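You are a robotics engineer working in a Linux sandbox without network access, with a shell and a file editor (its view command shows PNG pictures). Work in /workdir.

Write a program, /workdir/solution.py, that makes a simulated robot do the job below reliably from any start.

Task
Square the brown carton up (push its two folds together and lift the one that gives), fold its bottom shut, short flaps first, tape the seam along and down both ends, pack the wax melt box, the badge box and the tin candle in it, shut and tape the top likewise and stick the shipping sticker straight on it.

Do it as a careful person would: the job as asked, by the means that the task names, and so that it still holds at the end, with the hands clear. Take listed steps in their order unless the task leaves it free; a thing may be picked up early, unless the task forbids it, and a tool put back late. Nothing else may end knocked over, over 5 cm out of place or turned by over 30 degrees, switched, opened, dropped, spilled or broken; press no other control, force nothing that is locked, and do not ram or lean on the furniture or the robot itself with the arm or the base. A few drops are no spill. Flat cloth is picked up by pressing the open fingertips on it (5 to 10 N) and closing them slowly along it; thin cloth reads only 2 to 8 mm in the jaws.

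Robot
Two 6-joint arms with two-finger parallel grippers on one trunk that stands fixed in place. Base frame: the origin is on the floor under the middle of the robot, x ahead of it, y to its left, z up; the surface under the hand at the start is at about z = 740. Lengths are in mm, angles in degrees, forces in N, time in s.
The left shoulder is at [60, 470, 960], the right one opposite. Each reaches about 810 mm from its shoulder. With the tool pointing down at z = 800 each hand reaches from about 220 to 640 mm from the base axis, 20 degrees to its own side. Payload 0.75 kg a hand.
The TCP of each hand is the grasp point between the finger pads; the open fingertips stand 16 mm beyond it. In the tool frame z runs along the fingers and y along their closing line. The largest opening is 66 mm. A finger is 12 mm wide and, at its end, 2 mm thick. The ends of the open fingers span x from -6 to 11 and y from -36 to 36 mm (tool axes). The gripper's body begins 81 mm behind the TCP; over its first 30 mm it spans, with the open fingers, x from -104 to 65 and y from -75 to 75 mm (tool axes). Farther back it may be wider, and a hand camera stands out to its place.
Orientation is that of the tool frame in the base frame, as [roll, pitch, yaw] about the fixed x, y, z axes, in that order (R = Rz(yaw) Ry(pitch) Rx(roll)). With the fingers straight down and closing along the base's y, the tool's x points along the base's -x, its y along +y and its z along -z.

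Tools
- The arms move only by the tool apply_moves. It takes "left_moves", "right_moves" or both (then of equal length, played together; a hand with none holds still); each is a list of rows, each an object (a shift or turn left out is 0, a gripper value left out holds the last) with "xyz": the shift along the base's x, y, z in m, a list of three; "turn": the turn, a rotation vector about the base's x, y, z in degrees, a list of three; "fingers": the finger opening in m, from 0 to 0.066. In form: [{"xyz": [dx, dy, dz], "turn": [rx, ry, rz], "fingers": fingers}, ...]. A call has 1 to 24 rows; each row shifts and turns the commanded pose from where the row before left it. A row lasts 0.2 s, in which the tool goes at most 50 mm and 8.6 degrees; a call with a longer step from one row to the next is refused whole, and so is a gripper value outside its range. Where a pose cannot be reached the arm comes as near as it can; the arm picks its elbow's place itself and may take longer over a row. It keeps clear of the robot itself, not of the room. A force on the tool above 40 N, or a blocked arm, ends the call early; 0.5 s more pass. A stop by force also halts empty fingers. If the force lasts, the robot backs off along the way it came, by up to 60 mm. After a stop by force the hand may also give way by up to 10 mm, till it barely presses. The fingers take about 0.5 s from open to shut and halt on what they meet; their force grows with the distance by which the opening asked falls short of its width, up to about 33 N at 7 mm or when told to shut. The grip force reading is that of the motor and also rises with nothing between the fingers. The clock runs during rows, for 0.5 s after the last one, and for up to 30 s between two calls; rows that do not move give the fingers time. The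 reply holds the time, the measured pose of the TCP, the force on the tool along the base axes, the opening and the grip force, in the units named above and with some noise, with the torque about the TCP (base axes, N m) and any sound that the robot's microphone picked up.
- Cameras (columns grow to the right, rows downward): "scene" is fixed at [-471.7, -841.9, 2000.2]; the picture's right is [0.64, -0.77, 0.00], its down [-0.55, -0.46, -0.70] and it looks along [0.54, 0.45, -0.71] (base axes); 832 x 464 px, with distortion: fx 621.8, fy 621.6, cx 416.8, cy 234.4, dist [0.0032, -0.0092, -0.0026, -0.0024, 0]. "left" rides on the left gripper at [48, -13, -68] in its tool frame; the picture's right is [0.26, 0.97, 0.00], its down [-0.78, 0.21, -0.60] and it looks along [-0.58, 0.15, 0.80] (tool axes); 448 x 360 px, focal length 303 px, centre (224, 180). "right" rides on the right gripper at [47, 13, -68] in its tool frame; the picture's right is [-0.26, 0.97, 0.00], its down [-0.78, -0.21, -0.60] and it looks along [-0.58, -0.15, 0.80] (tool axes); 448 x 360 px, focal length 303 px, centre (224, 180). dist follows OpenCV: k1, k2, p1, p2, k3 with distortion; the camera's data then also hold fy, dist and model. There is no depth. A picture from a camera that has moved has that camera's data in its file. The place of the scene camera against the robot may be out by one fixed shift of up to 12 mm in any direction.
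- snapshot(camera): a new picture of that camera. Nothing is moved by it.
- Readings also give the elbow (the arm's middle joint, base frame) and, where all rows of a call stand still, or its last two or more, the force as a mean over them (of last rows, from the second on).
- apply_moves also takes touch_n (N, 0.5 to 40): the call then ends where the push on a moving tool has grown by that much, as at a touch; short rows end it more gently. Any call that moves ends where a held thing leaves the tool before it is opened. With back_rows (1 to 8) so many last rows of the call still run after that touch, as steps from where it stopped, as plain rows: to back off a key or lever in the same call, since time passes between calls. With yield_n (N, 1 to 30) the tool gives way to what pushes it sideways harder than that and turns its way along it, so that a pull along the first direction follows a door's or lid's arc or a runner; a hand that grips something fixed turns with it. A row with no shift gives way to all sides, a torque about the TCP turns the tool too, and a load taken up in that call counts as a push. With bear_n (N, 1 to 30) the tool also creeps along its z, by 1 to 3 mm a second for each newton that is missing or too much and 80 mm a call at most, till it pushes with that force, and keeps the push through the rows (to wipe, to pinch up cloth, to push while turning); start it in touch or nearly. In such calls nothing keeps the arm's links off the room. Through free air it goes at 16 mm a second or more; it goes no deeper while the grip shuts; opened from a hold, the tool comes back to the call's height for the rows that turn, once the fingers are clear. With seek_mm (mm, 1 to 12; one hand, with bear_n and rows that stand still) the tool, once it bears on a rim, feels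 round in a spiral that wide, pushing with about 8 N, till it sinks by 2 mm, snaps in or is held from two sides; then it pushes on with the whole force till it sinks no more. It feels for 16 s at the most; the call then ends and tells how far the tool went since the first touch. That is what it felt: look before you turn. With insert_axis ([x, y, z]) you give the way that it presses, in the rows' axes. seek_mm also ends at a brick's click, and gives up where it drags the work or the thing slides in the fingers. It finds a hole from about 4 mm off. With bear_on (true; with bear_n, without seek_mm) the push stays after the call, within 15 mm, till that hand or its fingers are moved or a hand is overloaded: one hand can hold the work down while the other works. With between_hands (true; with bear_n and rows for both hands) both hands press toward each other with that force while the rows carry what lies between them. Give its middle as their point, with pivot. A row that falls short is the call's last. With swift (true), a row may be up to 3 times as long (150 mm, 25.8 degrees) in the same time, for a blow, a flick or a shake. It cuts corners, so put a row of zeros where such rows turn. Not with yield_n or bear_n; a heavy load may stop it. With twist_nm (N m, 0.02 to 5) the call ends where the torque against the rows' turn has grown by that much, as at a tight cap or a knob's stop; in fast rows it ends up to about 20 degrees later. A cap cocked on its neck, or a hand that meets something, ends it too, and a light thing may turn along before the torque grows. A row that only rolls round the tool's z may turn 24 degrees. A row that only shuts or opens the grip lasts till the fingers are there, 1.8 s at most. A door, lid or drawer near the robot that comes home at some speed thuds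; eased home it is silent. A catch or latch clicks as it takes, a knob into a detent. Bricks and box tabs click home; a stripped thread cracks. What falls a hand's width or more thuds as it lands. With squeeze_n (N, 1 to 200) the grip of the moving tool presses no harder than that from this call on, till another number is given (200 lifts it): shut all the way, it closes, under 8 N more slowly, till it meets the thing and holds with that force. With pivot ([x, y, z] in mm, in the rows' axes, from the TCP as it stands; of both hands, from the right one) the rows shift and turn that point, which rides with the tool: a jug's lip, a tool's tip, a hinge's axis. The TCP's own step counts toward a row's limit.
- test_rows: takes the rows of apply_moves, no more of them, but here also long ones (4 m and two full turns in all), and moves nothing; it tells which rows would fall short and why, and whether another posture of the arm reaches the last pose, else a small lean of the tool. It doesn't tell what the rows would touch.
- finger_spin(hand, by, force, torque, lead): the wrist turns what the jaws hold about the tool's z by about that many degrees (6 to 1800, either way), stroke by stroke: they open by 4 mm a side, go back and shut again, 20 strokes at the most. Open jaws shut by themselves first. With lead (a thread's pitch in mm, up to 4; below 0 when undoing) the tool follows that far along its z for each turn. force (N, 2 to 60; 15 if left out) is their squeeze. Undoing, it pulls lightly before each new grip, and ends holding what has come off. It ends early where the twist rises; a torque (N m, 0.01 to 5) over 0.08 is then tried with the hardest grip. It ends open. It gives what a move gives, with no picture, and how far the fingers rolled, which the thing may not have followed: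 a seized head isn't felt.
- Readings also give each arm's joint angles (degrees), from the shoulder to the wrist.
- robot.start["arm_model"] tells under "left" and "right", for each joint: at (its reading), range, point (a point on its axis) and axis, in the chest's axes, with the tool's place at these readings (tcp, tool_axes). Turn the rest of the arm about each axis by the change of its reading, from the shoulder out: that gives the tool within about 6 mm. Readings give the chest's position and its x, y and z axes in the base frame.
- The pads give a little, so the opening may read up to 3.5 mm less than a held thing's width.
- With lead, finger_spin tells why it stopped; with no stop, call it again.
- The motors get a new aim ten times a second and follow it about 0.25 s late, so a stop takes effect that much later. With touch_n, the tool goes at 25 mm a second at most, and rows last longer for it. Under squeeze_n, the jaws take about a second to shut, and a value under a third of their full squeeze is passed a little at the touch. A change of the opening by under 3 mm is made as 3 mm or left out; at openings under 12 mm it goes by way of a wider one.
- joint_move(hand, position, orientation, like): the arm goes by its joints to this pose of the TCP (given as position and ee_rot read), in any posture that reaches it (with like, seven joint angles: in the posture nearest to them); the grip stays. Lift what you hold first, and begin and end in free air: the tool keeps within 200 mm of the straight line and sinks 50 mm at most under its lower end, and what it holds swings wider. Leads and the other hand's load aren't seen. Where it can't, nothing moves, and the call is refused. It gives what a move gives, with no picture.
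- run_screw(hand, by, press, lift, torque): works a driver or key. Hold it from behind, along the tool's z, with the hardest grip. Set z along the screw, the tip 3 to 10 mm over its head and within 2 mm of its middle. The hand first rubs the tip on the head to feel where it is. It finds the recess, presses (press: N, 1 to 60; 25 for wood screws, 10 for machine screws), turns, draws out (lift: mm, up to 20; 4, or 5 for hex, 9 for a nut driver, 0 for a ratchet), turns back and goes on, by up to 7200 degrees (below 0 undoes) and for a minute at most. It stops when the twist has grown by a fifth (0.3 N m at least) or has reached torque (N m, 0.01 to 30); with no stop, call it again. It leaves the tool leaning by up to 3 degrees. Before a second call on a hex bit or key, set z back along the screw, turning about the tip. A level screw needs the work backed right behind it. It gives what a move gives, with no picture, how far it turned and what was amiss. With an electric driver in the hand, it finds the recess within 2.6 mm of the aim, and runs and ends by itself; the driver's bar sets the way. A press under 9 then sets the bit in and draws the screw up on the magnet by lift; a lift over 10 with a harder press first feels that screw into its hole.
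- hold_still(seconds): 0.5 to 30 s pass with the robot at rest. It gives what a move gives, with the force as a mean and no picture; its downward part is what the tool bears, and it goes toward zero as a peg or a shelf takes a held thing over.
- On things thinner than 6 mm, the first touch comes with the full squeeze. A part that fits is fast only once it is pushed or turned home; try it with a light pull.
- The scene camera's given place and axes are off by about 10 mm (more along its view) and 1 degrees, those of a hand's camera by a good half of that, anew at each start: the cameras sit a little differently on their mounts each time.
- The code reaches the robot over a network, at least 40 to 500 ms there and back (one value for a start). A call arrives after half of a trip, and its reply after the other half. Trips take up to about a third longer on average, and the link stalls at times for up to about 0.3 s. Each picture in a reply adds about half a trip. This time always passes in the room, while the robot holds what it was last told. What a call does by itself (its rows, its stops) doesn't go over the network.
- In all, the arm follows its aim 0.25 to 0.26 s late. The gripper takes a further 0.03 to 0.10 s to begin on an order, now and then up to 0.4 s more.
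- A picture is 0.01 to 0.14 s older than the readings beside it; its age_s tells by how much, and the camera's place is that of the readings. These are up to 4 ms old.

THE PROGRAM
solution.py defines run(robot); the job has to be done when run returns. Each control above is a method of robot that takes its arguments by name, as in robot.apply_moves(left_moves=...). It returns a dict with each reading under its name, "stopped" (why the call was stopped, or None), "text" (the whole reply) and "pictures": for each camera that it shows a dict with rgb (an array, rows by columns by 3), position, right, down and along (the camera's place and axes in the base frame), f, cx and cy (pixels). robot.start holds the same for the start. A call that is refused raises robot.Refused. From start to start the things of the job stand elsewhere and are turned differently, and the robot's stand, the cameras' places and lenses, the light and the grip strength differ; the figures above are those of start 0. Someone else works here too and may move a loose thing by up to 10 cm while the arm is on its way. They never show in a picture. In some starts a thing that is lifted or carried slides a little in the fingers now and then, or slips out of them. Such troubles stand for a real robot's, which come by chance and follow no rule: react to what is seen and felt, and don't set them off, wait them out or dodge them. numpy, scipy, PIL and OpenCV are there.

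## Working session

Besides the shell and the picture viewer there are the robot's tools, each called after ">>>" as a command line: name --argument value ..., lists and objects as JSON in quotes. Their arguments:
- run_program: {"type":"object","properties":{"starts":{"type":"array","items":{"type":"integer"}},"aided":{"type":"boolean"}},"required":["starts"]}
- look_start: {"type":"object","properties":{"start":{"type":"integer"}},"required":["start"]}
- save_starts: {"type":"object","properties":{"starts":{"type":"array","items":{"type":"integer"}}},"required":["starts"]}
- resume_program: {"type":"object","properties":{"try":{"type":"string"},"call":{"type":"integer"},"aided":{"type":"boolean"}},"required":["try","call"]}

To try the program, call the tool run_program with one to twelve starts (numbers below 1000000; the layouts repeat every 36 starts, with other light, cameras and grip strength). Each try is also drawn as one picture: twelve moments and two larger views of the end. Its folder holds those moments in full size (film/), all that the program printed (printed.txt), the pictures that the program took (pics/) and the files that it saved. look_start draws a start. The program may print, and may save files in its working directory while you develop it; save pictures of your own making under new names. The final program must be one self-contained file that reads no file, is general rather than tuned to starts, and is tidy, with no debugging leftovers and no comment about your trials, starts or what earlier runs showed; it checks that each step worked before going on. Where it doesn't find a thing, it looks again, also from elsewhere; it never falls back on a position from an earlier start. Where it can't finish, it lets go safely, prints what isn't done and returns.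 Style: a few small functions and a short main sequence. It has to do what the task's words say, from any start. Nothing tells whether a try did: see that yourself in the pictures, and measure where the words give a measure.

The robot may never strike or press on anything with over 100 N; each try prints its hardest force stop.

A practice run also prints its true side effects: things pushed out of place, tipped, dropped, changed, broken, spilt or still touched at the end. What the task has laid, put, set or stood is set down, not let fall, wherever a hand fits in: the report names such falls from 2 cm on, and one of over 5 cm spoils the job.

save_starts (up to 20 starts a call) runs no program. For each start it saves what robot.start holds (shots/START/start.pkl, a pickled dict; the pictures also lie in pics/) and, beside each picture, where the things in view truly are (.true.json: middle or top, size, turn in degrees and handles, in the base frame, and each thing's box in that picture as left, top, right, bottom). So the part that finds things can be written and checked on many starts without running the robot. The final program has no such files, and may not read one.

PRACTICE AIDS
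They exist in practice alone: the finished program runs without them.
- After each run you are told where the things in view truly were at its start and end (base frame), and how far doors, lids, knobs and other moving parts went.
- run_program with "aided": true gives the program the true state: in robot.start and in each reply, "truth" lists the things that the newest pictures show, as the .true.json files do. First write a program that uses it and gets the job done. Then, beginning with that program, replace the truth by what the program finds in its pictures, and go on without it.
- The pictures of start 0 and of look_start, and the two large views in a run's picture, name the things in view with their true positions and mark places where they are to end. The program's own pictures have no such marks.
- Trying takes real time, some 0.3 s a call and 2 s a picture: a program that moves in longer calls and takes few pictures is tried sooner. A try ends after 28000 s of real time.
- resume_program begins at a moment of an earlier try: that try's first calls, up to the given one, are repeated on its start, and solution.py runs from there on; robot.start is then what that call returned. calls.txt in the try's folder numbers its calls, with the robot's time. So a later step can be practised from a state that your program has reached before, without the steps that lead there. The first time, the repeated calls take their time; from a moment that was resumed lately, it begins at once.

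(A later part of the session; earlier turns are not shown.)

```bash
cd /workdir; cat src/p3*.py src/p4*.py
```

```text
# ---------------------------------------------------------------- cameras

def camera_pose(picture):
    return Pose(vec(*picture["position"]), frame(vec(*picture["along"]), vec(*picture["right"])))


def nudge(pose, error):
    return pose.carry(Pose(error[:3], rotation(error[3:])))


class View:
    """A picture with the calibrated place of its camera."""

    def __init__(self, rig, arm, picture):
        self.rig, self.arm, self.q = rig, arm, arm.q if arm else None
        self.rgb, self.given = picture["rgb"], camera_pose(picture)
        self.focal = vec(picture["f"], picture.get("fy", picture["f"]))
        self.middle = vec(picture["cx"], picture["cy"]) - .5
        self.distortion = vec(*picture.get("dist", [0] * 5))
        self.place()

    def place(self):
        arm = self.arm
        self.camera = arm.true(self.q).carry(arm.mount) if arm else nudge(self.given, self.rig.scene_error)

    def project(self, points):
        local = (points - self.camera.p) @ self.camera.R
        x, y = np.moveaxis(local[..., :2] / np.maximum(local[..., 2:], 1), -1, 0)
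        k1, k2, p1, p2, k3 = self.distortion
        r = np.minimum(x * x + y * y, 1.5)
        bent = [x * k + 2 * p1 * x * y + p2 * (r + 2 * x * x), y * k + 2 * p2 * x * y + p1 * (r + 2 * y * y)]
        return self.middle + self.focal * np.stack(bent, -1)

    def short_of(self, x):
        """Which pixels look down past the table's level at less than that x."""
        normal = vec(self.camera.p[2] - TABLE, 0, x - self.camera.p[0]) @ self.camera.R
        rows, columns = np.ogrid[:self.rgb.shape[0], :self.rgb.shape[1]]
        right, down = (columns - self.middle[0]) / self.focal[0], (rows - self.middle[1]) / self.focal[1]
        return right * normal[0] + down * normal[1] + normal[2] < 0

    def local_rays(self, pixels):
        flat = cv2.undistortPoints(((pixels - self.middle) / self.focal).reshape(-1, 1, 2), np.eye(3), self.distortion)
        rays = np.c_[flat[:, 0], np.ones(len(flat))]
        return rays / norm(rays, axis=1)[:, None]


def features(view):
    grey = cv2.cvtColor(view.rgb, cv2.COLOR_RGB2GRAY)
    bright = cv2.blur(grey, (15, 15)) > .45 * np.percentile(grey, 85)
    finder = cv2.SIFT_create(1200, contrastThreshold=.02, enable_precise_upscale=True)
    keys, codes = finder.detectAndCompute(grey, np.uint8(bright))
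    return np.array([key.pt for key in keys]).reshape(-1, 2), codes


def track_features(views):
    """Spots seen in three or more views (in two, if there are few): for each sighting its view, its spot and its ray."""
    found = [features(view) for view in views]
    first = np.cumsum([0] + [len(pixels) for pixels, _ in found])
    links = []
    for (i, (a, codes_a)), (j, (b, codes_b)) in itertools.combinations(enumerate(found), 2):
        if min(len(a), len(b)) < 12:
            continue
        pairs = np.array([(m.queryIdx, m.trainIdx) for m, n in cv2.BFMatcher().knnMatch(codes_a, codes_b, 2)
                          if m.distance < .75 * n.distance and norm(a[m.queryIdx] - b[m.trainIdx]) > 3])
        if len(pairs) >= 12:
            agree = cv2.findHomography(a[pairs[:, 0]], b[pairs[:, 1]], cv2.RANSAC, 2)[1].ravel() > 0
            if agree.sum() >= 12:
                links += list(pairs[agree] + first[[i, j]])
    if not links:
        raise Trouble("the views have nothing in common")
    graph = coo_matrix((np.ones(len(links)), np.array(links).T), shape=(first[-1], first[-1]))
    spot = connected_components(graph, directed=False)[1]
    seen_in = np.repeat(np.arange(len(views)), np.diff(first))
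    rays = np.vstack([view.local_rays(pixels) for view, (pixels, _) in zip(views, found) if len(pixels)])
    keep = np.bincount(spot)[spot] >= (3 if len(views) > 9 else 2)
    return seen_in[keep], np.unique(spot[keep], return_inverse=True)[1], rays[keep]


def triangulate(origins, rays, spot, weights):
    across = (np.eye(3) - rays[:, :, None] * rays[:, None]) * weights[:, None, None]
    left, right = np.zeros((spot.max() + 1, 3, 3)), np.zeros((spot.max() + 1, 3, 1))
    np.add.at(left, spot, across)
    np.add.at(right, spot, across @ origins[:, :, None])
    return np.linalg.solve(left + 1e-9 * np.eye(3), right)[..., 0]


ARM_DOUBT = vec(1, .4, .4, 3, 2, 2, 8, 8, 8, 4, 4, 4, .5, .5, .5)  # joints, shoulder, camera mount
SCENE_DOUBT = vec(12, 12, 20, 1, 1, 1)


def calibrate(rig, views):
    """Finds the joint offsets and camera mounts that make all views agree; gives the spots seen."""
    seen_in, spot, local = track_features(views)
    doubt = np.r_[ARM_DOUBT, ARM_DOUBT, SCENE_DOUBT]
    weights = np.ones(len(spot))

    def misses(errors):
        for arm, error in zip(rig.arms, errors[:30].reshape(2, 15)):
            arm.offsets, arm.shift, arm.mount = error[:6], error[6:9], nudge(arm.given_mount, error[9:])
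        rig.scene_error = errors[30:]
        for view in views:
            view.place()
        origins = np.array([view.camera.p for view in views])[seen_in]
        axes = np.array([view.camera.R for view in views])[seen_in]
        spots = triangulate(origins, np.einsum("nij,nj->ni", axes, local), spot, weights)
        sight = np.einsum("nji,nj->ni", axes, spots[spot] - origins)
        return 300 * (sight / norm(sight, axis=1)[:, None] - local)[:, :2], spots

    def cost(errors):
        pixels = misses(errors)[0] * np.sqrt(weights)[:, None]
        at_work = [arm.true(q).p - arm.forward(q).p for arm in rig.arms for q in [vec(45, 25, 90, 0, 65, 45)]]
        return np.r_[pixels.ravel(), errors / doubt, np.ravel(at_work) / 2]

    errors = np.zeros(len(doubt))
    for tolerance in (6, 3, 1.5, 1, .7, .7, None):
        errors = least_squares(cost, errors, x_scale=doubt, max_nfev=4).x
        pixels, spots = misses(errors)
        if tolerance:
            weights = 1 / (1 + (norm(pixels, axis=1) / tolerance) ** 2) ** 2
    return spots[np.bincount(spot, weights) > 1]


# ---------------------------------------------------------------- finding things

COLOURS = {  # log(red / green) and log(green / blue), against those of the table
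    "table": (0, 0), "white": (-.05, -.12), "wall": (-.2, -.08), "card": (.17, .23), "tape": (.38, .6),
    "red": (.95, .06), "yellow": (.18, .85), "pink": (.55, -.3), "rose": (.25, -.2), "teal": (-.55, -.14)}
WHITE, CARD = ("white", "wall"), ("card", "tape")
TABLE_GRID = np.stack(np.meshgrid(np.arange(170., 700, 4), np.arange(-850., 460, 4), [TABLE], indexing="ij"), -1)[:, :, 0]


def tones(view):
    """For each pixel its two colour ratios and its brightness."""
    r, g, b = np.moveaxis(np.log(cv2.GaussianBlur(view.rgb.astype("f4"), (0, 0), .6) + 4), -1, 0)
    return np.dstack([r - g, g - b, np.maximum(np.maximum(r, g), b)])


def sample(image, pixels, outside=0):
    return map_coordinates(image, [pixels[..., 1], pixels[..., 0]], order=1, cval=outside)


def table_tone(views):
    seen = np.vstack([np.stack([sample(layer, view.project(TABLE_GRID[::4, ::4])).ravel()
                                for layer in np.moveaxis(tones(view), -1, 0)], -1) for view in views])
    seen = seen[(seen[:, 2] > 0) & (abs(seen[:, 0] - .04) < .12) & (abs(seen[:, 1] - .11) < .12)]
    return np.median(seen[seen[:, 2] > np.percentile(seen[:, 2], 90) - .25], axis=0)


@lru_cache(maxsize=12)
def paint(view):
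    """How far each pixel belongs to each colour, and how warm, light and dark (as the robot and the feeder) it is."""
    tone = np.float32(tones(view) - view.rig.table_tones[view.arm])
    far = np.stack([norm(tone[..., :2] - np.float32(colour), axis=-1) for colour in COLOURS.values()])
    share = np.exp((far.min(0) - far) / .06)
    layers = dict(zip(COLOURS, share / share.sum(0)))
    grey = layers["table"] + layers["white"] + layers["wall"]
    dark = np.clip((-.5 - .7 * (1 - grey) - tone[..., 2]) / .35, 0, 1)
    return dict(layers, dark=dark, light=tone[..., 2], warmth=tone[..., 0] + tone[..., 1])


def masks(view, colours):
    """Where the colours show, with the print on them filled in, and where the robot or the floor spoils the view."""
    layers = paint(view)
    dark, hidden = layers["dark"], np.float32(cv2.blur(layers["dark"], (3, 3)) > .45)
    if "dark" in colours:
        return dark, 0 * hidden
    shown = sum(layers[name] for name in colours) * (1 - dark)
    if "table" in colours:
        return shown, hidden
    if "card" in colours:
        return shown, np.maximum(hidden, view.short_of(view.rig.table_front))
    if "white" in colours:
        shown = np.clip((shown - .25) / .35, 0, 1)
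        return np.maximum(shown, binary_fill_holes(shown > .5)), view.arm.finger_mask if view.arm else hidden
    return np.maximum(shown, binary_fill_holes(shown > .5) & (dark + layers["card"] * (1 - dark) < .5)), hidden


def outline(view, parts):
    """Marks along the parts' outer contour (as blends of two corners, with normals), and the area inside it."""
    height, width = view.rgb.shape[:2]
    inside, marks, first = np.zeros((height, width), np.uint8), [], 0
    for part in parts:
        corners = view.project(part)
        hull = cv2.convexHull(corners.astype("f4"), returnPoints=False)[:, 0]
        cv2.fillConvexPoly(inside, np.int32(np.clip(corners[hull], -3000, 3000) * 16), 1, shift=4)
        for a, b in zip(hull, np.roll(hull, -1)):
            edge = corners[b] - corners[a]
            count = int(min(norm(edge) / 5 + .7, 60))
            marks += [(first + a, first + b, (k + .5) / count, *unit([edge[1], -edge[0]])) for k in range(count)]
        first += len(part)
    marks = np.reshape(marks, (-1, 5))
    beyond = mark_pixels(view, parts, marks) + 2.5 * marks[:, 3:]
    return marks[sample(inside, beyond, 1) == 0], inside


def mark_pixels(view, parts, marks):
    corners, blend = np.vstack(parts), marks[:, 2:3]
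    return view.project(corners[marks[:, 0].astype(int)] * (1 - blend) + corners[marks[:, 1].astype(int)] * blend)


def find_edges(view, parts, shown, hidden, reach):
    """Searches across the contour for the colour's edge: the marks that found it, where, and how many could."""
    marks, inside = outline(view, parts)
    start, normals = mark_pixels(view, parts, marks), marks[:, 3:]
    reach = max(2, round(reach * view.focal[0] / norm(parts[0].mean(0) - view.camera.p)))
    steps = np.arange(-reach - 2, reach + 2.1, .5)
    line = start[:, None] + steps[:, None] * normals[:, None]
    value, blocked = sample(shown, line), sample(hidden, line, 1) > .3
    blocked = blocked[:, :-8] | blocked[:, 4:-4] | blocked[:, 8:]
    drop = (value[:, :-8] - value[:, 8:] + value[:, 2:-6] - value[:, 6:-2]) * ~blocked
    best = np.argmax(drop * (1 - .3 * abs(steps[4:-4]) / reach), axis=1)
    near = drop ** 2 * (drop > 0) * (abs(np.arange(drop.shape[1]) - best[:, None]) <= 3)
    edge = start + normals * (near @ steps[4:-4] / (near.sum(1) + 1e-9))[:, None]
    found = drop[np.arange(len(drop)), best] > .8
    area = (inside > 0) & (hidden < .3)
    return marks[found], edge[found], ((~blocked[:, 2 * reach]).sum(), found.sum(), area.sum(), shown[area].sum())


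def fit(shape, guess, doubt, views, colours, reaches=(20, 12, 7, 4, 2.5)):
    """The numbers that lay shape(numbers) on the colours' outline in all views, and how well it lies (0 to 1)."""
    layers = [masks(view, colours) for view in views]
    guess, doubt, errors = vec(*guess), vec(*doubt), np.zeros(len(guess))

    def misses(errors):
        parts = shape(guess + errors * doubt)
        off = np.concatenate([((mark_pixels(view, parts, marks) - edges) * marks[:, 3:]).sum(1)
                              for view, (marks, edges, _) in zip(views, found)])
        scale = max(.7, reach / 5)
        return np.r_[np.sign(off) * scale * np.sqrt(np.log1p((off / scale) ** 2)), errors]

    for reach in reaches:
        parts = shape(guess + errors * doubt)
        found = [find_edges(view, parts, *pair, reach) for view, pair in zip(views, layers)]
        errors = least_squares(misses, errors, max_nfev=8).x
    could, did, area, filled = np.sum([counts for _, _, counts in found], axis=0)
    return guess + errors * doubt, did / (could + 10) * np.sqrt(filled / (area + 1))


def best_fit(shape, guesses, doubt, views, colours):
    rough = [fit(shape, guess, doubt, views, colours, (30, 20, 12, 5)) for guess in guesses]
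    return fit(shape, max(rough, key=lambda result: result[1])[0], doubt, views, colours, (7, 4, 2.5))


def votes(views, colours, height):
    """For each place of the grid, at that height, the share of the views that show the colours there."""
    total, counts = 0, .5
    for view in views:
        shown, hidden = masks(view, colours)
        pixels = view.project(TABLE_GRID + height * UP)
        open_view = sample(hidden, pixels, 1) < .3
        total, counts = total + open_view * sample(shown, pixels), counts + open_view
    return np.float32(total / counts)


def spot(views, colours, height, size):
    """The place over the table where most views show the colours; a sticker must also have dark around it."""
    def score(colours):
        return cv2.GaussianBlur(votes(views, colours, height) ** 2, (0, 0), size / 12, borderType=cv2.BORDER_CONSTANT)

    total = score(colours) * (score(("dark",)) if "white" in colours else 1)
    return TABLE_GRID[np.unravel_index(np.argmax(total), total.shape)]


def table_edges(views):
    """The x of the table's front edge and the y of its left one, as far as the grid goes."""
    seen, x, y = votes(views, ("table",), 0) > .4, TABLE_GRID[:, 0, 0], TABLE_GRID[0, :, 1]
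    return x[np.argmax(seen[:, y > -100].mean(1) > .25)], y[::-1][np.argmax(seen[x > 300].mean(0)[::-1] > .25)]


class Thing:
    """A rigid thing on the table, with the parts that show its colours on either face and those that take up room."""

    def __init__(self, name, colours, size, period=180, faces=None, solids=None, sure=.35, also=()):
        self.name, self.size, self.period, self.sure = name, vec(*size), period, sure
        self.own_colours, self.colours = colours, colours + also
        self.solids = solids or [block(ZERO, size)]
        self.faces = faces or {0: self.solids}
        self.pose = None

    def lying(self, x, y, angle, roll=0):
        return on_table(x, y, angle, self.size[2] / 2).carry(Pose(ZERO, rotation(roll * X)))

    def locate(self, views, same_face=False):
        """Fits the thing where it was last seen and, if that is doubtful, anywhere; tells whether it was found."""
        face = self.pose and 180 * (self.pose.R[2, 2] < 0)

        def fit_from(guesses, roll):
            numbers, quality = best_fit(lambda n: placed(self.lying(*n, roll), self.faces[roll]), guesses, (30, 30, 30),
                                        views, self.colours)
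            return self.lying(*numbers, roll), quality

        def fits():
            if self.pose:
                yield fit_from([(*self.pose.p[:2], bearing(self.pose.R[:, 0]))], face)
            for roll in [face] if same_face else self.faces:
                mark = self.faces[roll][0] @ rotation(roll * X).T
                centre = spot(views, self.own_colours, self.size[2] / 2 + mark[:, 2].max() - 5, self.size[1])
                angles = np.arange(self.period // 30) * 30 - self.period / 2
                yield fit_from([(*(centre - rotation(a * UP) @ mark.mean(0))[:2], a) for a in angles], roll)

        pose, quality = choose(fits(), lambda result: result[1], max(.6, self.sure + .1))
        if quality > self.sure:
            self.pose = pose
        return quality > self.sure


BOARD = 3.5
HALF_LENGTH, HALF_WIDTH = 106.75, 76.75  # from the carton's middle to its flaps' hinges
LONG_HINGE, SHORT_HINGE, FLAP = 51, 47, 75


class Carton(NamedTuple):
    """The carton's state. Its flap angles are those of the upper end, counted inwards from upright."""
    x: float
    y: float
    angle: float
    skew: float = 90
    right: float = 0
    far: float = 0
    left: float = 0
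    near: float = 0
    stance: str = "lying"  # then "inverted", then "upright"

    @property
    def u(self):
        """Along the seam, towards the 'far' short flap."""
        return heading(self.angle)

    @property
    def w(self):
        """Across the seam, towards the 'left' long flap."""
        return heading(self.angle + 90)

    @property
    def pose(self):
        lying = self.stance == "lying"
        height = {"lying": 75 * sind(self.skew) + BOARD, "inverted": LONG_HINGE + FLAP,
                  "upright": LONG_HINGE + BOARD / 2}[self.stance]
        return Pose(vec(self.x, self.y, TABLE + height), rotation(self.angle * UP) @ rotation(90 * lying * X))

    def at(self, along, across, height):
        """A point given from the middle of the shut top, or of the table under the lying carton."""
        level = TABLE if self.stance == "lying" else self.pose.p[2] + LONG_HINGE + BOARD / 2
        return vec(self.x, self.y, level + height) + along * self.u + across * self.w

    def parts(self):
        slant = 75 * heading(self.skew)
        corners = [-105 * X - slant, 105 * X - slant, 105 * X + slant, -105 * X + slant]
        parts = []
        for k, upper in enumerate((self.right, self.far, self.left, self.near)):
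            a, side = corners[k], corners[(k + 1) % 4] - corners[k]
            along, hinge = unit(side), (LONG_HINGE, SHORT_HINGE)[k % 2]
            out = np.cross(along, UP)
            parts.append(slab(a - hinge * UP, side, 2 * hinge * UP, BOARD * out))
            for end, fold in ((UP, upper), (-UP, 90 * (self.stance == "upright"))):
                face = out * cosd(fold) + end * sind(fold)
                root = a + 3 * along + hinge * end + BOARD / 2 * (out - face)
                parts.append(slab(root, side - 6 * along, FLAP * (end * cosd(fold) - out * sind(fold)), BOARD * face))
        return placed(self.pose, parts)

    def put(self, place):
        return self._replace(x=place[0], y=place[1], angle=place[2])

    def squared(self, skew=88):
        """The lying carton with its floor where it is and another skew."""
        x, y, _ = self.at(75 * (cosd(skew) - cosd(self.skew)), 0, 0)
        return self._replace(x=x, y=y, skew=skew)

    def is_at(self, place, distance=10, turn=5):
        return np.hypot(self.x - place[0], self.y - place[1]) < distance and abs(wrap(self.angle - place[2])) < turn


def fit_carton(views, guesses):
    """The state that lies best on the pictures, starting from each guess, and how well it lies."""
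    def refine(carton, reaches):
        free = [carton.stance != "lying" and fold < (80, 60)[k % 2] for k, fold in enumerate(carton[4:8])]
        doubt = (25, 25, 15, 2 if carton.skew < 8 else 15, *np.where(free, 20, .01))
        numbers, quality = fit(lambda n: Carton(*n, carton.stance).parts(), carton[:8], doubt, views,
                               CARD, reaches)
        return Carton(*numbers, carton.stance), quality

    fits = [refine(refine(guess, (30, 20, 12))[0], (7, 4, 2.5)) for guess in guesses]
    return max(fits, key=lambda result: result[1] + .04 * (result is fits[0]))


def place_carton(views, carton):
    """The same for a carton that can only have been shifted."""
    place, quality = best_fit(lambda n: carton.put(n).parts(), [carton[:3]], (25, 25, 15), views, CARD)
    return carton.put(place), quality


def find_flat_carton(views):
    """Its outline gives its place; the slots between the upper layer's flaps tell which fold is which."""
    x, y, _ = spot(views, ("card",), 5, 250)
    carton, quality = fit_carton(views, [Carton(x, y, angle, 2) for angle in range(-180, 0, 30)])

    def slot_light(candidate):
        across = np.r_[-115:-55:6, 60:120:6]
        lines = np.array([[candidate.at(along, b, 9) for b in across] for along in range(-36, -23)])
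        return sum((lambda light: light.min() - np.median(light))(sample(paint(view)["light"], view.project(lines)).mean(1))
                   for view in views)

    return min(carton, carton._replace(angle=wrap(carton.angle + 180)), key=slot_light), quality
```

```bash
cd /workdir; cat src/p5*.py src/p6*.py
```

```text
# ---------------------------------------------------------------- looking

def look(rig, arm, eye, target, rolls=range(0, 360, 20)):
    """Aims the arm's camera from eye at target, with the nearest of the rolls; gives its picture, if it can."""
    level = frame(target - eye, np.cross(target - eye, UP))
    cameras = [Pose(eye, level @ rotation(roll * UP) @ rotation(-6 * X)) for roll in rolls]
    poses = [camera.carry(arm.mount.inverse()) for camera in cameras]
    options = [q for pose in poses for q in arm.postures(pose) if arm.follow([pose], q)[0] > 8]
    if not options:
        return []
    rig.jump(arm, min(options, key=lambda q: abs(q - arm.q).max()))
    return [rig.view(arm)]


def look_over_table(rig, x=340):
    views = []
    for arm, y in zip(rig.arms[:1] * 2 + rig.arms[1:] * 2, (30, 280, -220, -520)):
        views += look(rig, arm, vec(x, y, 1130), vec(420, y, TABLE))
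    return views + [rig.view()]


def find_leaflet(rig):
    views = [rig.view()]
    for aside, aim in ((420, -150), (250, -150), (300, 50), (300, -350)):
        for arm in rig.arms:
            views += look(rig, arm, vec(300, aside * arm.side - 100, 1150), vec(700, aim, 850), [0])
        with suppress(Trouble):
            spots = calibrate(rig, views)
            if len(spots) > 10:
                return views, np.median(spots, axis=0)
    raise Trouble("there is no print in view to calibrate the cameras on")


def survey(rig):
    """Calibrates the arms and cameras on the leaflet's print; gives pictures of the whole table."""
    views, leaflet = find_leaflet(rig)
    for arm in rig.arms:
        for back, aside, height, roll in ((380, 60, 1100, 0), (400, 130, 1200, 90), (330, 200, 1060, 180),
                                          (380, 100, 1030, 270), (300, 260, 1130, 45), (420, 220, 1090, -70)):
            eye = vec(max(leaflet[0] - back, 280), np.clip(leaflet[1], -200, 0) + aside * arm.side, height)
            views += look(rig, arm, eye, leaflet, [roll - 20, roll, roll + 20])
        views += look(rig, arm, arm.home + 100 * UP, vec(400, -100, TABLE))
    table = look_over_table(rig)
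    calibrate(rig, views + table)
    for arm in (None, *rig.arms):
        own = [view for view in views + table if view.arm is arm]
        rig.table_tones[arm] = table_tone(own)
        if arm:
            arm.finger_mask = np.float32(cv2.blur(np.min([paint(view)["dark"] for view in own], axis=0), (7, 7)) > .15)
    table += [view for view in views if view.arm and view.camera.R[2, 2] < -.6]
    rig.table_front, rig.table_left = table_edges(table)
    return table


class Job:
    """The robot and what it knows of the things on the table."""

    def __init__(self, robot):
        self.rig = Rig(robot)
        self.goods = (Thing("wax melt box", ("yellow",), (100, 52, 32)),
                      Thing("badge box", ("pink", "rose"), (75, 50, 28)),
                      Thing("tin candle", ("teal",), (54, 54, 36), 45, {0: [drum(15 * UP, 27, 6)]}))
        self.gun = Thing("tape gun", ("red",), (306, 125, 58), 360, GUN_FACES, sure=.52, also=("pink",))
        sticker = block(vec(-26, 0, 37.5), (114, 76, .2))
        self.feeder = Thing("sticker", WHITE, (118, 120, 75), 180, {0: [sticker]},
                            [sticker, block(ZERO, (118, 120, 75))], sure=.55)
        self.packed, self.carton, self.guesses, self.views, self.gun_place = [], None, [], [], None

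    def obstacles(self, but=None):
        """What a hand must keep clear of when it takes a thing."""
        things = [thing for thing in (self.feeder, *self.goods) if thing is not but and thing not in self.packed]
        solids = [solid for thing in things for solid in placed(thing.pose, thing.solids)]
        return cKDTree(cloud(solids + self.carton.parts()))

    def room(self, slabs):
        """How far the slabs keep from the label feeder and the tape gun."""
        solids = [solid for thing in (self.feeder, self.gun) for solid in placed(thing.pose, thing.solids)]
        return gap(cKDTree(cloud(solids)), slabs)

    def clear_place(self, places, sweep):
        """The first of the places where there is room for what sweep(place) takes up."""
        return choose(places, lambda place: self.room(sweep(place)), 14)

    def look_at(self, thing):
        rig, place = self.rig, thing.pose.p
        arm = rig.left if place[1] > -100 else rig.right
        eye = place + (arm.home - place) * min(1, 130 / norm((arm.home - place)[:2]))
        return thing.locate(look(rig, arm, vec(min(eye[0], 430), eye[1], 1110), place) + [rig.view()])

    def find(self, thing, sweeps=3):
        """Looks for a thing where it was last seen, then all over the table, and once more if it has moved."""
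        before = thing.pose
        tries = (thing.locate(look_over_table(self.rig, x)) for x in (340, 270, 400)[:sweeps])
        if not (before and self.look_at(thing) or any(tries)):
            raise Trouble(f"the {thing.name} is nowhere to be seen")
        if not before or norm(thing.pose.p - before.p) > 40:
            self.look_at(thing)

    def expect(self, *outcomes):
        """Tells what the carton will be like if the coming moves work."""
        self.guesses = [*outcomes, self.carton]

    def see_carton(self):
        """The carton as it is now; it is looked at again if the hands have been at it."""
        rig = self.rig
        for eye_x in (340, 260, 420) if self.guesses else ():
            target = self.guesses[0].pose.p
            self.views = [view for arm in rig.arms for view in look(rig, arm, vec(eye_x, arm.home[1] + 40 * arm.side, 1130), target)]
            self.views.append(rig.view())
            carton, quality = fit_carton(self.views, self.guesses)
            if quality < .6:
                x, y, _ = spot(self.views, ("card",), carton.pose.p[2] - TABLE, 150)
                shifted = [guess.put((x, y, guess.angle + turn)) for guess in self.guesses for turn in (0, -40, 40, 90)]
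                carton, quality = fit_carton(self.views, shifted)
            if quality >= .6:
                self.carton, self.guesses = carton, []
                break
        if self.guesses:
            raise Trouble("the carton is not in a state that is recognised")
        return self.carton

    def check_carton(self, views):
        self.expect()
        carton, quality = place_carton(views, self.carton)
        if quality < .35 or not carton.is_at(self.carton[:3], 14, 7):
            raise Trouble("the carton has been moved")

    def approach(self, paths, outcome):
        """Takes the hands to the start of their paths and makes sure that the carton has stayed meanwhile."""
        self.expect()
        self.rig.enter(paths)
        self.check_carton([self.rig.view(arm) for arm in (None, *paths)])
        self.expect(outcome)

    def repeat(self, step, *args, tries=4):
        """Runs a step, which looks first and tells if all is as it should be already, until it does tell so."""
        trouble = "it did not work"
        for _ in range(tries + 1):
            try:
                if step(self, *args):
                    return
            except Trouble as error:
                trouble = error
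                self.rig.back_off(*self.rig.arms)
        raise Trouble(trouble)


def find_everything(job):
    views = survey(job.rig)
    for thing in (*job.goods, job.gun, job.feeder):
        if not thing.locate(views):
            job.find(thing)
    job.gun_place = job.gun.pose
    for x in (270, 400, None):
        job.carton, quality = find_flat_carton(views)
        if quality > .6:
            return
        views = x and look_over_table(job.rig, x)
    raise Trouble("the carton is nowhere to be seen")


# ---------------------------------------------------------------- the goods

PACKING = {  # its place along the seam and above the floor, the hand's lean, and the grip's offset to the leaning side
    "wax melt box": (46, 0, 18, 24), "badge box": (-48, 0, 7, -26), "tin candle": (2, 32, 16, 0)}
PARKING = [(x, y) for y in range(185, 400, 35) for x in range(265, 590 if y > 310 else 450, 35)]
HANDING_OVER = [(x, y) for y in (0, 50, -50) for x in (310, 370, 260)]


def carrying_path(good, start, turn, lean, offset, way, tilt=0):
    """From above the good to above the end of the way, whose x axes point to the side that the hand leans to."""
    grasp = Pose((offset - 10 * sind(lean)) * X + (good.size[2] / 2 - 14) * UP, rotation(tilt * X) @ frame(leaning(X, lean), X))
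    pick = start.carry(Pose(ZERO, rotation(turn * UP))).carry(grasp)
    way = [pose.carry(grasp) for pose in way]
    over = pick.moved(max(100, way[0].p[2] - pick.p[2] - 20) * UP)
    return [pick.moved(100 * UP).opened(OPEN), pick, over, *way]


def packed_pose(good, carton):
    along, height = PACKING[good.name][:2]
    return on_table(*carton.at(along, 0, 0)[:2], carton.angle + 180, 2 * BOARD + height + good.size[2] / 2)


def packing_paths(good, start, carton):
    along, height, lean, offset = PACKING[good.name]
    end = packed_pose(good, carton)
    inside = end.moved(-10 * (along > 20) * carton.u)
    over = inside.moved((185 - height) * UP)
    way = [over.moved(170 * Y), over, inside.moved(30 * UP), end.moved(12 * UP), end.moved(-1.5 * UP)]
    return [carrying_path(good, start, turn, lean, offset, way) for turn in range(0, 360, good.period)]


def leeway(arm, path, obstacles, tight=None):
    """The lesser of the hand's room at the pick, or at the tight poses, and the arm's ease along the path."""
    parts = [part for pose in tight or path[1:2] for part in placed(pose, HAND_PARTS)]
    x, _, z = cloud(parts).T
    room = min(gap(obstacles, parts), np.maximum(x - PLATFORM_FRONT, z - PLATFORM_TOP).min() + 3)
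    return min(room, arm.best_posture(path)[0]) if room > 4 else room - 50


def carry(job, arm, good, path):
    rig, before = job.rig, good.pose
    rig.enter({arm: path})
    good.locate([rig.view(arm), rig.view()])
    shift, turn = good.pose.p - before.p, wrap(rotvec(good.pose.R @ before.R.T)[2], good.period)
    if norm(shift) > 12 or abs(turn) > 7 and good.period > 90:
        raise Trouble(f"the {good.name} has been moved")
    rig.go(arm, path[1].moved(shift + 40 * UP), free=True)
    rig.go(arm, path[1].moved(shift), step=15, touch_n=18)
    rig.take_hold(arm, good.size[1], squeeze=12)
    try:
        rig.go(arm, *path[2:-2], step=25, free=True)
        rig.check_hold(arm, good.size[1])
    except Trouble:
        rig.retrace(arm, path[1:-2])
        raise
    rig.strive(arm, *path[-2:], step=6)
    rig.grip(arm, good.size[1] + 10)
    rig.go(arm, *path[-2:2:-1], step=25)
    rig.leave(arm)


def parking_ways(job, good, obstacles):
    """The left hand parks the good; or else the right hand passes it on, or one of them first brings it nearer."""
    left, right = job.rig.arms

    def way(arm, end, turn, lean, tilt=0):
        return arm, end, carrying_path(good, good.pose, turn, lean, 0, [end.moved(z * UP) for z in (100, 12, -1.5)], tilt)

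    def roomy(end):
        on_top = end.p[0] > job.rig.table_front + 35 and end.p[1] < job.rig.table_left - 35
        return on_top and gap(obstacles, placed(end, good.solids)) > 25

    for arm, places in ((left, PARKING), (right, HANDING_OVER)):
        ends = [good.lying(x, y, side) for x, y in sorted(places, key=lambda xy: norm(good.pose.p[:2] - xy))
                for side in (180, 135 * arm.side, 90 * arm.side, 45 * arm.side)]
        fitting = (end for end in ends if roomy(end) and (arm is right or readiness(job, good, end, obstacles) >= 10))
        ends = list(itertools.islice(fitting, 4))
        for lean, tilt in ((0, 0), (15, 0), (30, 0), (45, 0), (0, 13), (0, -13)):
            yield from (way(arm, end, turn, lean, tilt) for end in ends for turn in range(0, 360, good.period))
    for skew, arm, distance in itertools.product((0, 20, -20), (left, right), (120, 80, 170)):
        x, y, _ = good.pose.p + distance * heading(bearing(arm.shoulder - good.pose.p))
        for turn, lean in itertools.product(range(skew, 340, good.period), (15, 30, 45, 60)):
            end = good.lying(x, y, bearing(good.pose.R[:, 0]) + turn)
            if roomy(end):
                yield way(arm, end, turn, lean)


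def readiness(job, good, pose, obstacles):
    carton = Carton(*PACKING_PLACES[0], stance="upright")
    return max(leeway(job.rig.left, path, obstacles) for path in packing_paths(good, pose, carton))


def park(job, good):
    """Puts it out of the carton's way, where the left hand can take it later."""
    job.find(good)
    obstacles = job.obstacles(but=good)
    if good.pose.p[1] > (160 if job.carton.stance == "lying" else 0) and readiness(job, good, good.pose, obstacles) >= 7:
        return True
    arm, end, path = choose(parking_ways(job, good, obstacles), lambda way: leeway(way[0], way[2], obstacles, way[2][1::4]), 8)
    carry(job, arm, good, path)
    good.pose = end


def share_inside(view, good, carton):
    """How much of the good's colour shows inside the carton, however dim, against all that could."""
    shown = cv2.medianBlur(sum(paint(view)[name] for name in good.colours), 5) > .5
    inside = outline(view, placed(carton.pose, [block(ZERO, (206, 146, 96))]))[1]
    return (shown * inside).sum() / (outline(view, placed(packed_pose(good, carton), good.faces[0]))[1].sum() + 1)


def is_packed(job, good):
    views = (view for eye in (-25, 10) for view in look(job.rig, job.rig.left, job.carton.at(eye, 0, 240), job.carton.pose.p))
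    return any(share_inside(view, good, job.carton) > .12 for view in views)


def pack(job, good):
    left = job.rig.left
    if good in job.packed:
        if is_packed(job, good):
            return True
        job.packed.remove(good)
    job.repeat(drag, PACKING_PLACES)
    job.repeat(park, good)
    obstacles = job.obstacles(but=good)
    path = choose(packing_paths(good, good.pose, job.carton), lambda path: leeway(left, path, obstacles), 12)
    job.packed.append(good)
    job.expect()
    carry(job, left, good, path)
```

```bash
cd /workdir; cat src/p7*.py
```

```text
# ---------------------------------------------------------------- erecting the carton

SETTING_TIME = 15
DEEPEST = {"inverted": 150, "upright": 143}
SQUARING_PLACES = [(375 - 5 * k, -280 - 11 * k, -90) for k in range(8)]
STANDING_PLACES = [(345 - 10 * k, -120 - 5 * k, -62) for k in range(4)]
PACKING_PLACES = [(315 - x, -60 - y, -62) for y in (0, 10, 20, 30) for x in (0, 12)]
SEALING_PLACES = [(372 - k, -110 - 12 * k, -3) for k in range(6)]


def slide_flat(job):
    """Draws the flat carton, under two pressing fingertips, to where both hands reach its folds."""
    rig, arm, carton = job.rig, job.rig.right, job.see_carton()

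    def sheared(place):
        return Carton(place[0], place[1] + 128, place[2], 135).parts()

    place = job.clear_place(SQUARING_PLACES, sheared)
    if carton.skew > 45 or carton.is_at(place, 14, 7.5):
        return True
    aside = [carton.put((max(carton.x, 410), place[1], carton.angle))] if abs(wrap(carton.angle - place[2])) > 40 else []

    def path_at(along, across):
        way = [Pose(c.at(along, across, 6), frame(-UP, -c.w), OPEN) for c in [carton, *aside, carton.put(place)]]
        return [way[0].moved(above), *way, way[-1].moved(above)]

    above = (80 + 150 * sind(carton.skew)) * UP
    path = arm.easiest([path_at(30, -20), path_at(80, -40), path_at(125, -40)])
    job.approach({arm: path}, carton.put(place))
    rig.go(arm, path[1].moved(10 * UP), step=20, free=carton.skew < 8)
    rig.touch_table([arm])
    level = (arm.pose.p[2] - path[1].p[2]) * UP
    rig.go(arm, *[pose.moved(level).pushing(-9 * UP) for pose in path[1:-1]], step=20, turn=5)
    rig.go(arm, path[-2].moved(level), path[-1])
    rig.leave(arm)


def seat_on_folds(job, carton):
    """Sets the shut fingertips against both folds, each at the height of its crease, and pushes them together."""
    rig, (left, right), u = job.rig, job.rig.arms, carton.u
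    corner = carton.at(-105 - 75 * cosd(carton.skew), 0, 0)
    folds = {left: corner - u, right: corner + 361 * u}
    rise = {left: 1.9 * UP, right: 6.5 * UP + 150 * (slope(u, carton.skew) - slope(u, 2)) * (carton.skew > 8)}

    def path_at(arm, lean):
        beside = Pose(folds[arm] - 13 * arm.side * u, frame(leaning(-arm.side * u, lean), arm.side * carton.w), 0)
        return [beside.moved(80 * UP).opened(OPEN), beside.moved(10 * UP)]

    paths = {arm: arm.easiest([path_at(arm, lean) for lean in (28, 32, 36)]) for arm in rig.arms}
    job.approach(paths, carton.squared())
    job.guesses += [carton.squared(60), carton.squared(25)]
    rig.move({arm: [path[0].opened(0)] * 2 + path[1:] for arm, path in paths.items()}, free=True)
    heights = rig.touch_table(rig.arms)
    seats = {arm: Pose(folds[arm] + (heights[arm] - TABLE) * UP + rise[arm], arm.goal.R) for arm in rig.arms}
    trim = {arm: ZERO for arm in rig.arms}
    for _ in range(4):
        rig.move({arm: [seat.moved(-16 * arm.side * u + 8 * UP), seat.moved(-8 * arm.side * u + trim[arm]),
                        seat.moved(trim[arm]).pushing(3 * arm.side * u)] for arm, seat in seats.items()}, step=5)
        errors = {arm: seat.p[2] - arm.pose.p[2] for arm, seat in seats.items()}
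        if max(map(abs, errors.values())) < .8:
            break
        trim = {arm: trim[arm] + .7 * errors[arm] * UP for arm in rig.arms}
    seats = {arm: seat._replace(p=arm.pose.p) for arm, seat in seats.items()}
    rig.move({arm: [seat.pushing(np.interp(carton.skew, (8, 35), (19, 8)) * arm.side * u)] for arm, seat in seats.items()})
    return seats[left], seats[right]


def seat_on_roof(job, carton):
    """For a carton that is nearly square: the left fingertips back its lower fold, the right ones press on its roof."""
    rig, (left, right), u, shear = job.rig, job.rig.arms, carton.u, 75 * cosd(carton.skew)
    stop = Pose(carton.at(-109 - shear, 0, 7), frame(leaning(-u, 41), carton.w), 0)
    seat = Pose(carton.at(70 + shear, 0, 150 * sind(carton.skew) + 2 * BOARD), frame(-UP, -carton.w), 0)
    paths = {left: [stop.moved(-40 * u + 90 * UP).opened(OPEN), stop.moved(-15 * u)],
             right: [seat.moved(80 * UP).opened(OPEN), seat.moved(15 * UP)]}
    job.approach(paths, carton.squared())
    rig.move({arm: [path[0].opened(0)] * 4 + path[1:] for arm, path in paths.items()}, free=True)
    rig.move({left: [stop], right: [seat.pushing(-5 * UP)]}, step=5)
    return stop._replace(p=left.pose.p), seat._replace(p=right.pose.p)


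def square_up(job):
    """Lifts the fold that gives while pushing both together, and on past square, since the creases spring back.

    The left hand backs the carton as long as there is room for it; then the right one presses it to the table.
    """
    if job.see_carton().skew > 82:
        return True
    job.repeat(slide_flat)
    rig, (left, right), carton = job.rig, job.rig.arms, job.carton
    stop, seat = (seat_on_folds if carton.skew < 60 else seat_on_roof)(job, carton)
    u, first = carton.u, carton.skew if carton.skew > 8 else 2
    pivot, length = seat.moved(-150 * slope(u, first)), 150
    ducked = stop._replace(R=frame(leaning(-u, 41), carton.w))
    for angle in [a for a in (6, 10, 16, *range(24, 113, 8), 122, 132) if a > first]:
        push = (np.interp(angle, (2, 35, 95, 130), (0, 2.5, 2.5, 5)) * slope(u, angle + 90)
                - np.interp(angle, (8, 35, 65, 85, 96, 104, 112, 130), (20, 12, 10, 16, 13, 8, 6, 4)) * slope(u, angle))
        paths = {right: [pivot.moved(length * slope(u, angle)).pushing(push)]}
        if angle < 90:
            paths[left] = [stop.towards(ducked, np.interp(angle, (30, 70), (0, 1))).pushing(-(push @ u) * u)]
        elif left.goal.p[2] < TABLE + 50:
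            rig.go(left, ducked, ducked.moved(-8 * u + 10 * UP), ducked.moved(-20 * u + 60 * UP), ducked.moved(-90 * u + 180 * UP))
        rig.move(paths, step=6)
        length -= .6 * right.lag @ slope(u, angle)
        if abs(length - 150) > 12:
            raise Trouble("the fold did not give")
    rig.wait(SETTING_TIME)
    rig.go(right, *[pivot.moved((length + 3) * slope(u, angle)) for angle in (125, 112, 100, 88, 76)], step=8)
    rig.go(right, right.goal.moved(40 * u + 40 * UP))
    rig.leave(left, right)


def stand_on_end(job):
    """Pinches the bottom flap of the lying carton's roof and swings the carton up, to stand on its top flaps."""
    rig, arm, carton = job.rig, job.rig.left, job.see_carton()
    if carton.stance == "inverted":
        return True

    def hanging(place):
        parts = Carton(*place, stance="inverted").parts()
        return parts + [part + 45 * heading(place[2] + 90) for part in parts]

    place = job.clear_place(STANDING_PLACES + [(315, y, -62) for y in (-150, -165, -180)], hanging)
    depth = 75 * sind(carton.skew) + BOARD / 2
    fingers = frame(vec(sind(50), 0, -cosd(50)), -X)

    def swing(part, lift):
        x, y, angle = carton[:3] + part * (vec(*place) - carton[:3])
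        tilt = 90 * part
        body = on_table(x, y, angle, 126 * sind(tilt) + (depth + BOARD / 2) * cosd(tilt) + lift)
        pinch = vec(75 * cosd(carton.skew) - 28, depth + 6 * min(1, 5 * part), 102)
        return body.carry(Pose(ZERO, rotation((90 - tilt) * X))).carry(Pose(pinch, rotation(-max(7, 25 - tilt) * X) @ fingers))

    way = [swing(part, 20 * min(1, 3 * part)) for part in np.linspace(0, 1, 10)] + [swing(1, -1)]
    before = way[0].moved(-55 * way[0].R[:, 2]).opened(60)
    job.approach({arm: [before.moved(70 * UP), before, *way]}, Carton(*place, stance="inverted"))
    rig.go(arm, before, free=True)
    rig.go(arm, way[0].opened(40), step=15)
    rig.take_hold(arm, BOARD)
    rig.go(arm, *way[1:-1], step=20, turn=6)
    rig.go(arm, way[-1], step=5)
    rig.grip(arm, 28)
    rig.go(arm, way[-1].moved(60 * UP), step=20)
    rig.leave(arm)


# ---------------------------------------------------------------- the flaps

def on_flap(carton, out, angle, radius, distance):
    """A point that far from the hinge and off the outer face of the upper flap on one side, bent in by the angle."""
    long = abs(out @ carton.w) > .5
    hinge = carton.pose.p + (HALF_WIDTH * out + LONG_HINGE * UP if long else HALF_LENGTH * out + SHORT_HINGE * UP)
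    return hinge + radius * slope(out, angle + 90) + distance * slope(out, angle)


def drag(job, places):
    """Takes the carton by a long flap and draws it to the first of the places that is clear."""
    rig, carton = job.rig, job.see_carton()
    place = job.clear_place(places, lambda place: carton.put(place).parts())
    if carton.is_at(place, 12, 4):
        return True
    stops = [carton.put(carton[:3] + part * (vec(*place) - carton[:3])) for part in np.linspace(0, 1, 5)]
    for k in (1, 2, 3):
        shifts = [(*stops[k].at(0, -aside, 0)[:2], stops[k].angle) for aside in (0, 10, 20, 30)]
        stops[k] = carton.put(job.clear_place(shifts, lambda place: carton.put(place).parts()))

    def way_with(arm, flap, tilt, side):
        fold = carton.left if flap > 0 else carton.right
        way = [Pose(on_flap(c, flap * c.w, fold, 52, 0) + 1.5 * tilt * c.u,
                    frame(-slope(flap * c.w, fold + 90) * cosd(tilt) - c.u * sind(tilt), side * c.u)) for c in stops]
        return arm, [way[0].moved(-60 * way[0].R[:, 2]).opened(30 if fold > 30 else 50), *way,
                     way[-1].moved(-50 * way[-1].R[:, 2])]

    ways = (way_with(arm, flap, tilt, side) for arm in rig.arms[::-1] for flap in (-1, 1)
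            for tilt in (0, 20, 35) for side in (-1, 1))
    arm, path = choose(ways, lambda way: way[0].best_posture(way[1])[0] + 8 * (way[0] is rig.right), 12)
    job.approach({arm: path}, carton.put(place))
    rig.go(arm, path[1], step=20, free=True)
    rig.take_hold(arm, BOARD)
    rig.go(arm, *[pose.moved(3 * UP) for pose in path[1:-1]], path[-2], step=15, turn=5)
    rig.grip(arm, 40)
    rig.go(arm, path[-1], step=20)
    rig.leave(arm)


def bend(job, sides, first, last, stance, rolls, outcome):
    """Bends two opposite flaps at once, each with shut fingertips, and holds them till the creases have set.

    stance(angle) gives the fingertips' distance from the hinge and the hand's lean.
    """
    rig, carton, way = job.rig, job.carton, np.sign(last - first)
    angles = np.linspace(first, last, int(abs(last - first) / 11) + 2)
    back = np.linspace(last, first + .3 * (last - first), 6)

    def path_with(out, roll, lower):
        def tip(angle, distance):
            radius, lean = stance(angle)
            axes = frame(leaning(out, lean + lower), -out) @ rotation(roll * UP)
            return Pose(on_flap(carton, out, angle, radius, way * distance), axes, 0)

        above = tip(first, 26).moved(70 * slope(out, min(first, 0) + 90)).opened(OPEN)
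        return [above, tip(first, 26), *[tip(angle, 5) for angle in angles],
                *[tip(angle, 8) for angle in back], tip(back[-1], 8).moved(80 * UP)]

    paths = {arm: arm.easiest(path_with(out, roll, lower) for lower in (0, 5, 10) for roll in rolls)
             for arm, out in sides.items()}
    job.approach(paths, outcome)
    rig.move({arm: [path[0].opened(0)] * 3 + path[1:2] for arm, path in paths.items()}, step=25, free=True)
    if max(norm(arm.lag) for arm in sides) > 9:
        raise Trouble("a hand has landed on the carton")
    extra = {arm: 0 for arm in sides}
    for k in [*range(len(angles)), len(angles) - 1]:
        inward = {arm: -way * slope(out, angles[k]) for arm, out in sides.items()}
        push = min(7, abs(angles[k] - first) / 2)
        rig.move({arm: [paths[arm][2 + k].pushing((push + extra[arm]) * inward[arm])] for arm in sides}, step=8)
        lags = {arm: arm.lag @ inward[arm] for arm in sides}
        extra = {arm: np.clip(extra[arm] + .3 * lags[arm], -4, 7) for arm in sides}
        if max(lags.values()) > 14:
            raise Trouble("a flap is jammed")
    rig.wait(SETTING_TIME)
    rig.move({arm: path[2 + len(angles):] for arm, path in paths.items()}, step=10)
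    rig.leave(*sides)


def fold_short_flaps(job):
    """They go well past level, to spring back to about level; the hands are rolled to fit between the long flaps."""
    carton = job.see_carton()
    bend(job, {job.rig.left: -carton.u, job.rig.right: carton.u}, 0, DEEPEST[carton.stance],
         lambda angle: (np.interp(angle, (40, 80), (55, 42)), np.interp(angle, (70, 140), (35, 6))), (50, -50),
         carton._replace(near=88, far=88))
    return True


def fold_long_flaps(job):
    carton = job.see_carton()
    bend(job, {arm: arm.side * carton.w for arm in job.rig.arms}, min(carton.left, carton.right), 88,
         lambda angle: (58, max(35, 14 - angle)), (0, 25, -25), carton._replace(left=52, right=52))


def shut_flaps(job, places):
    """Folds the short flaps at one of the places, then the long ones where they can be taped."""
    carton = job.see_carton()
    if min(carton.left, carton.right) > 44:
        return True
    if max(carton.left, carton.right) < 30:
        job.repeat(drag, places)
        job.repeat(fold_short_flaps)
    job.repeat(drag, SEALING_PLACES)
    fold_long_flaps(job)
```

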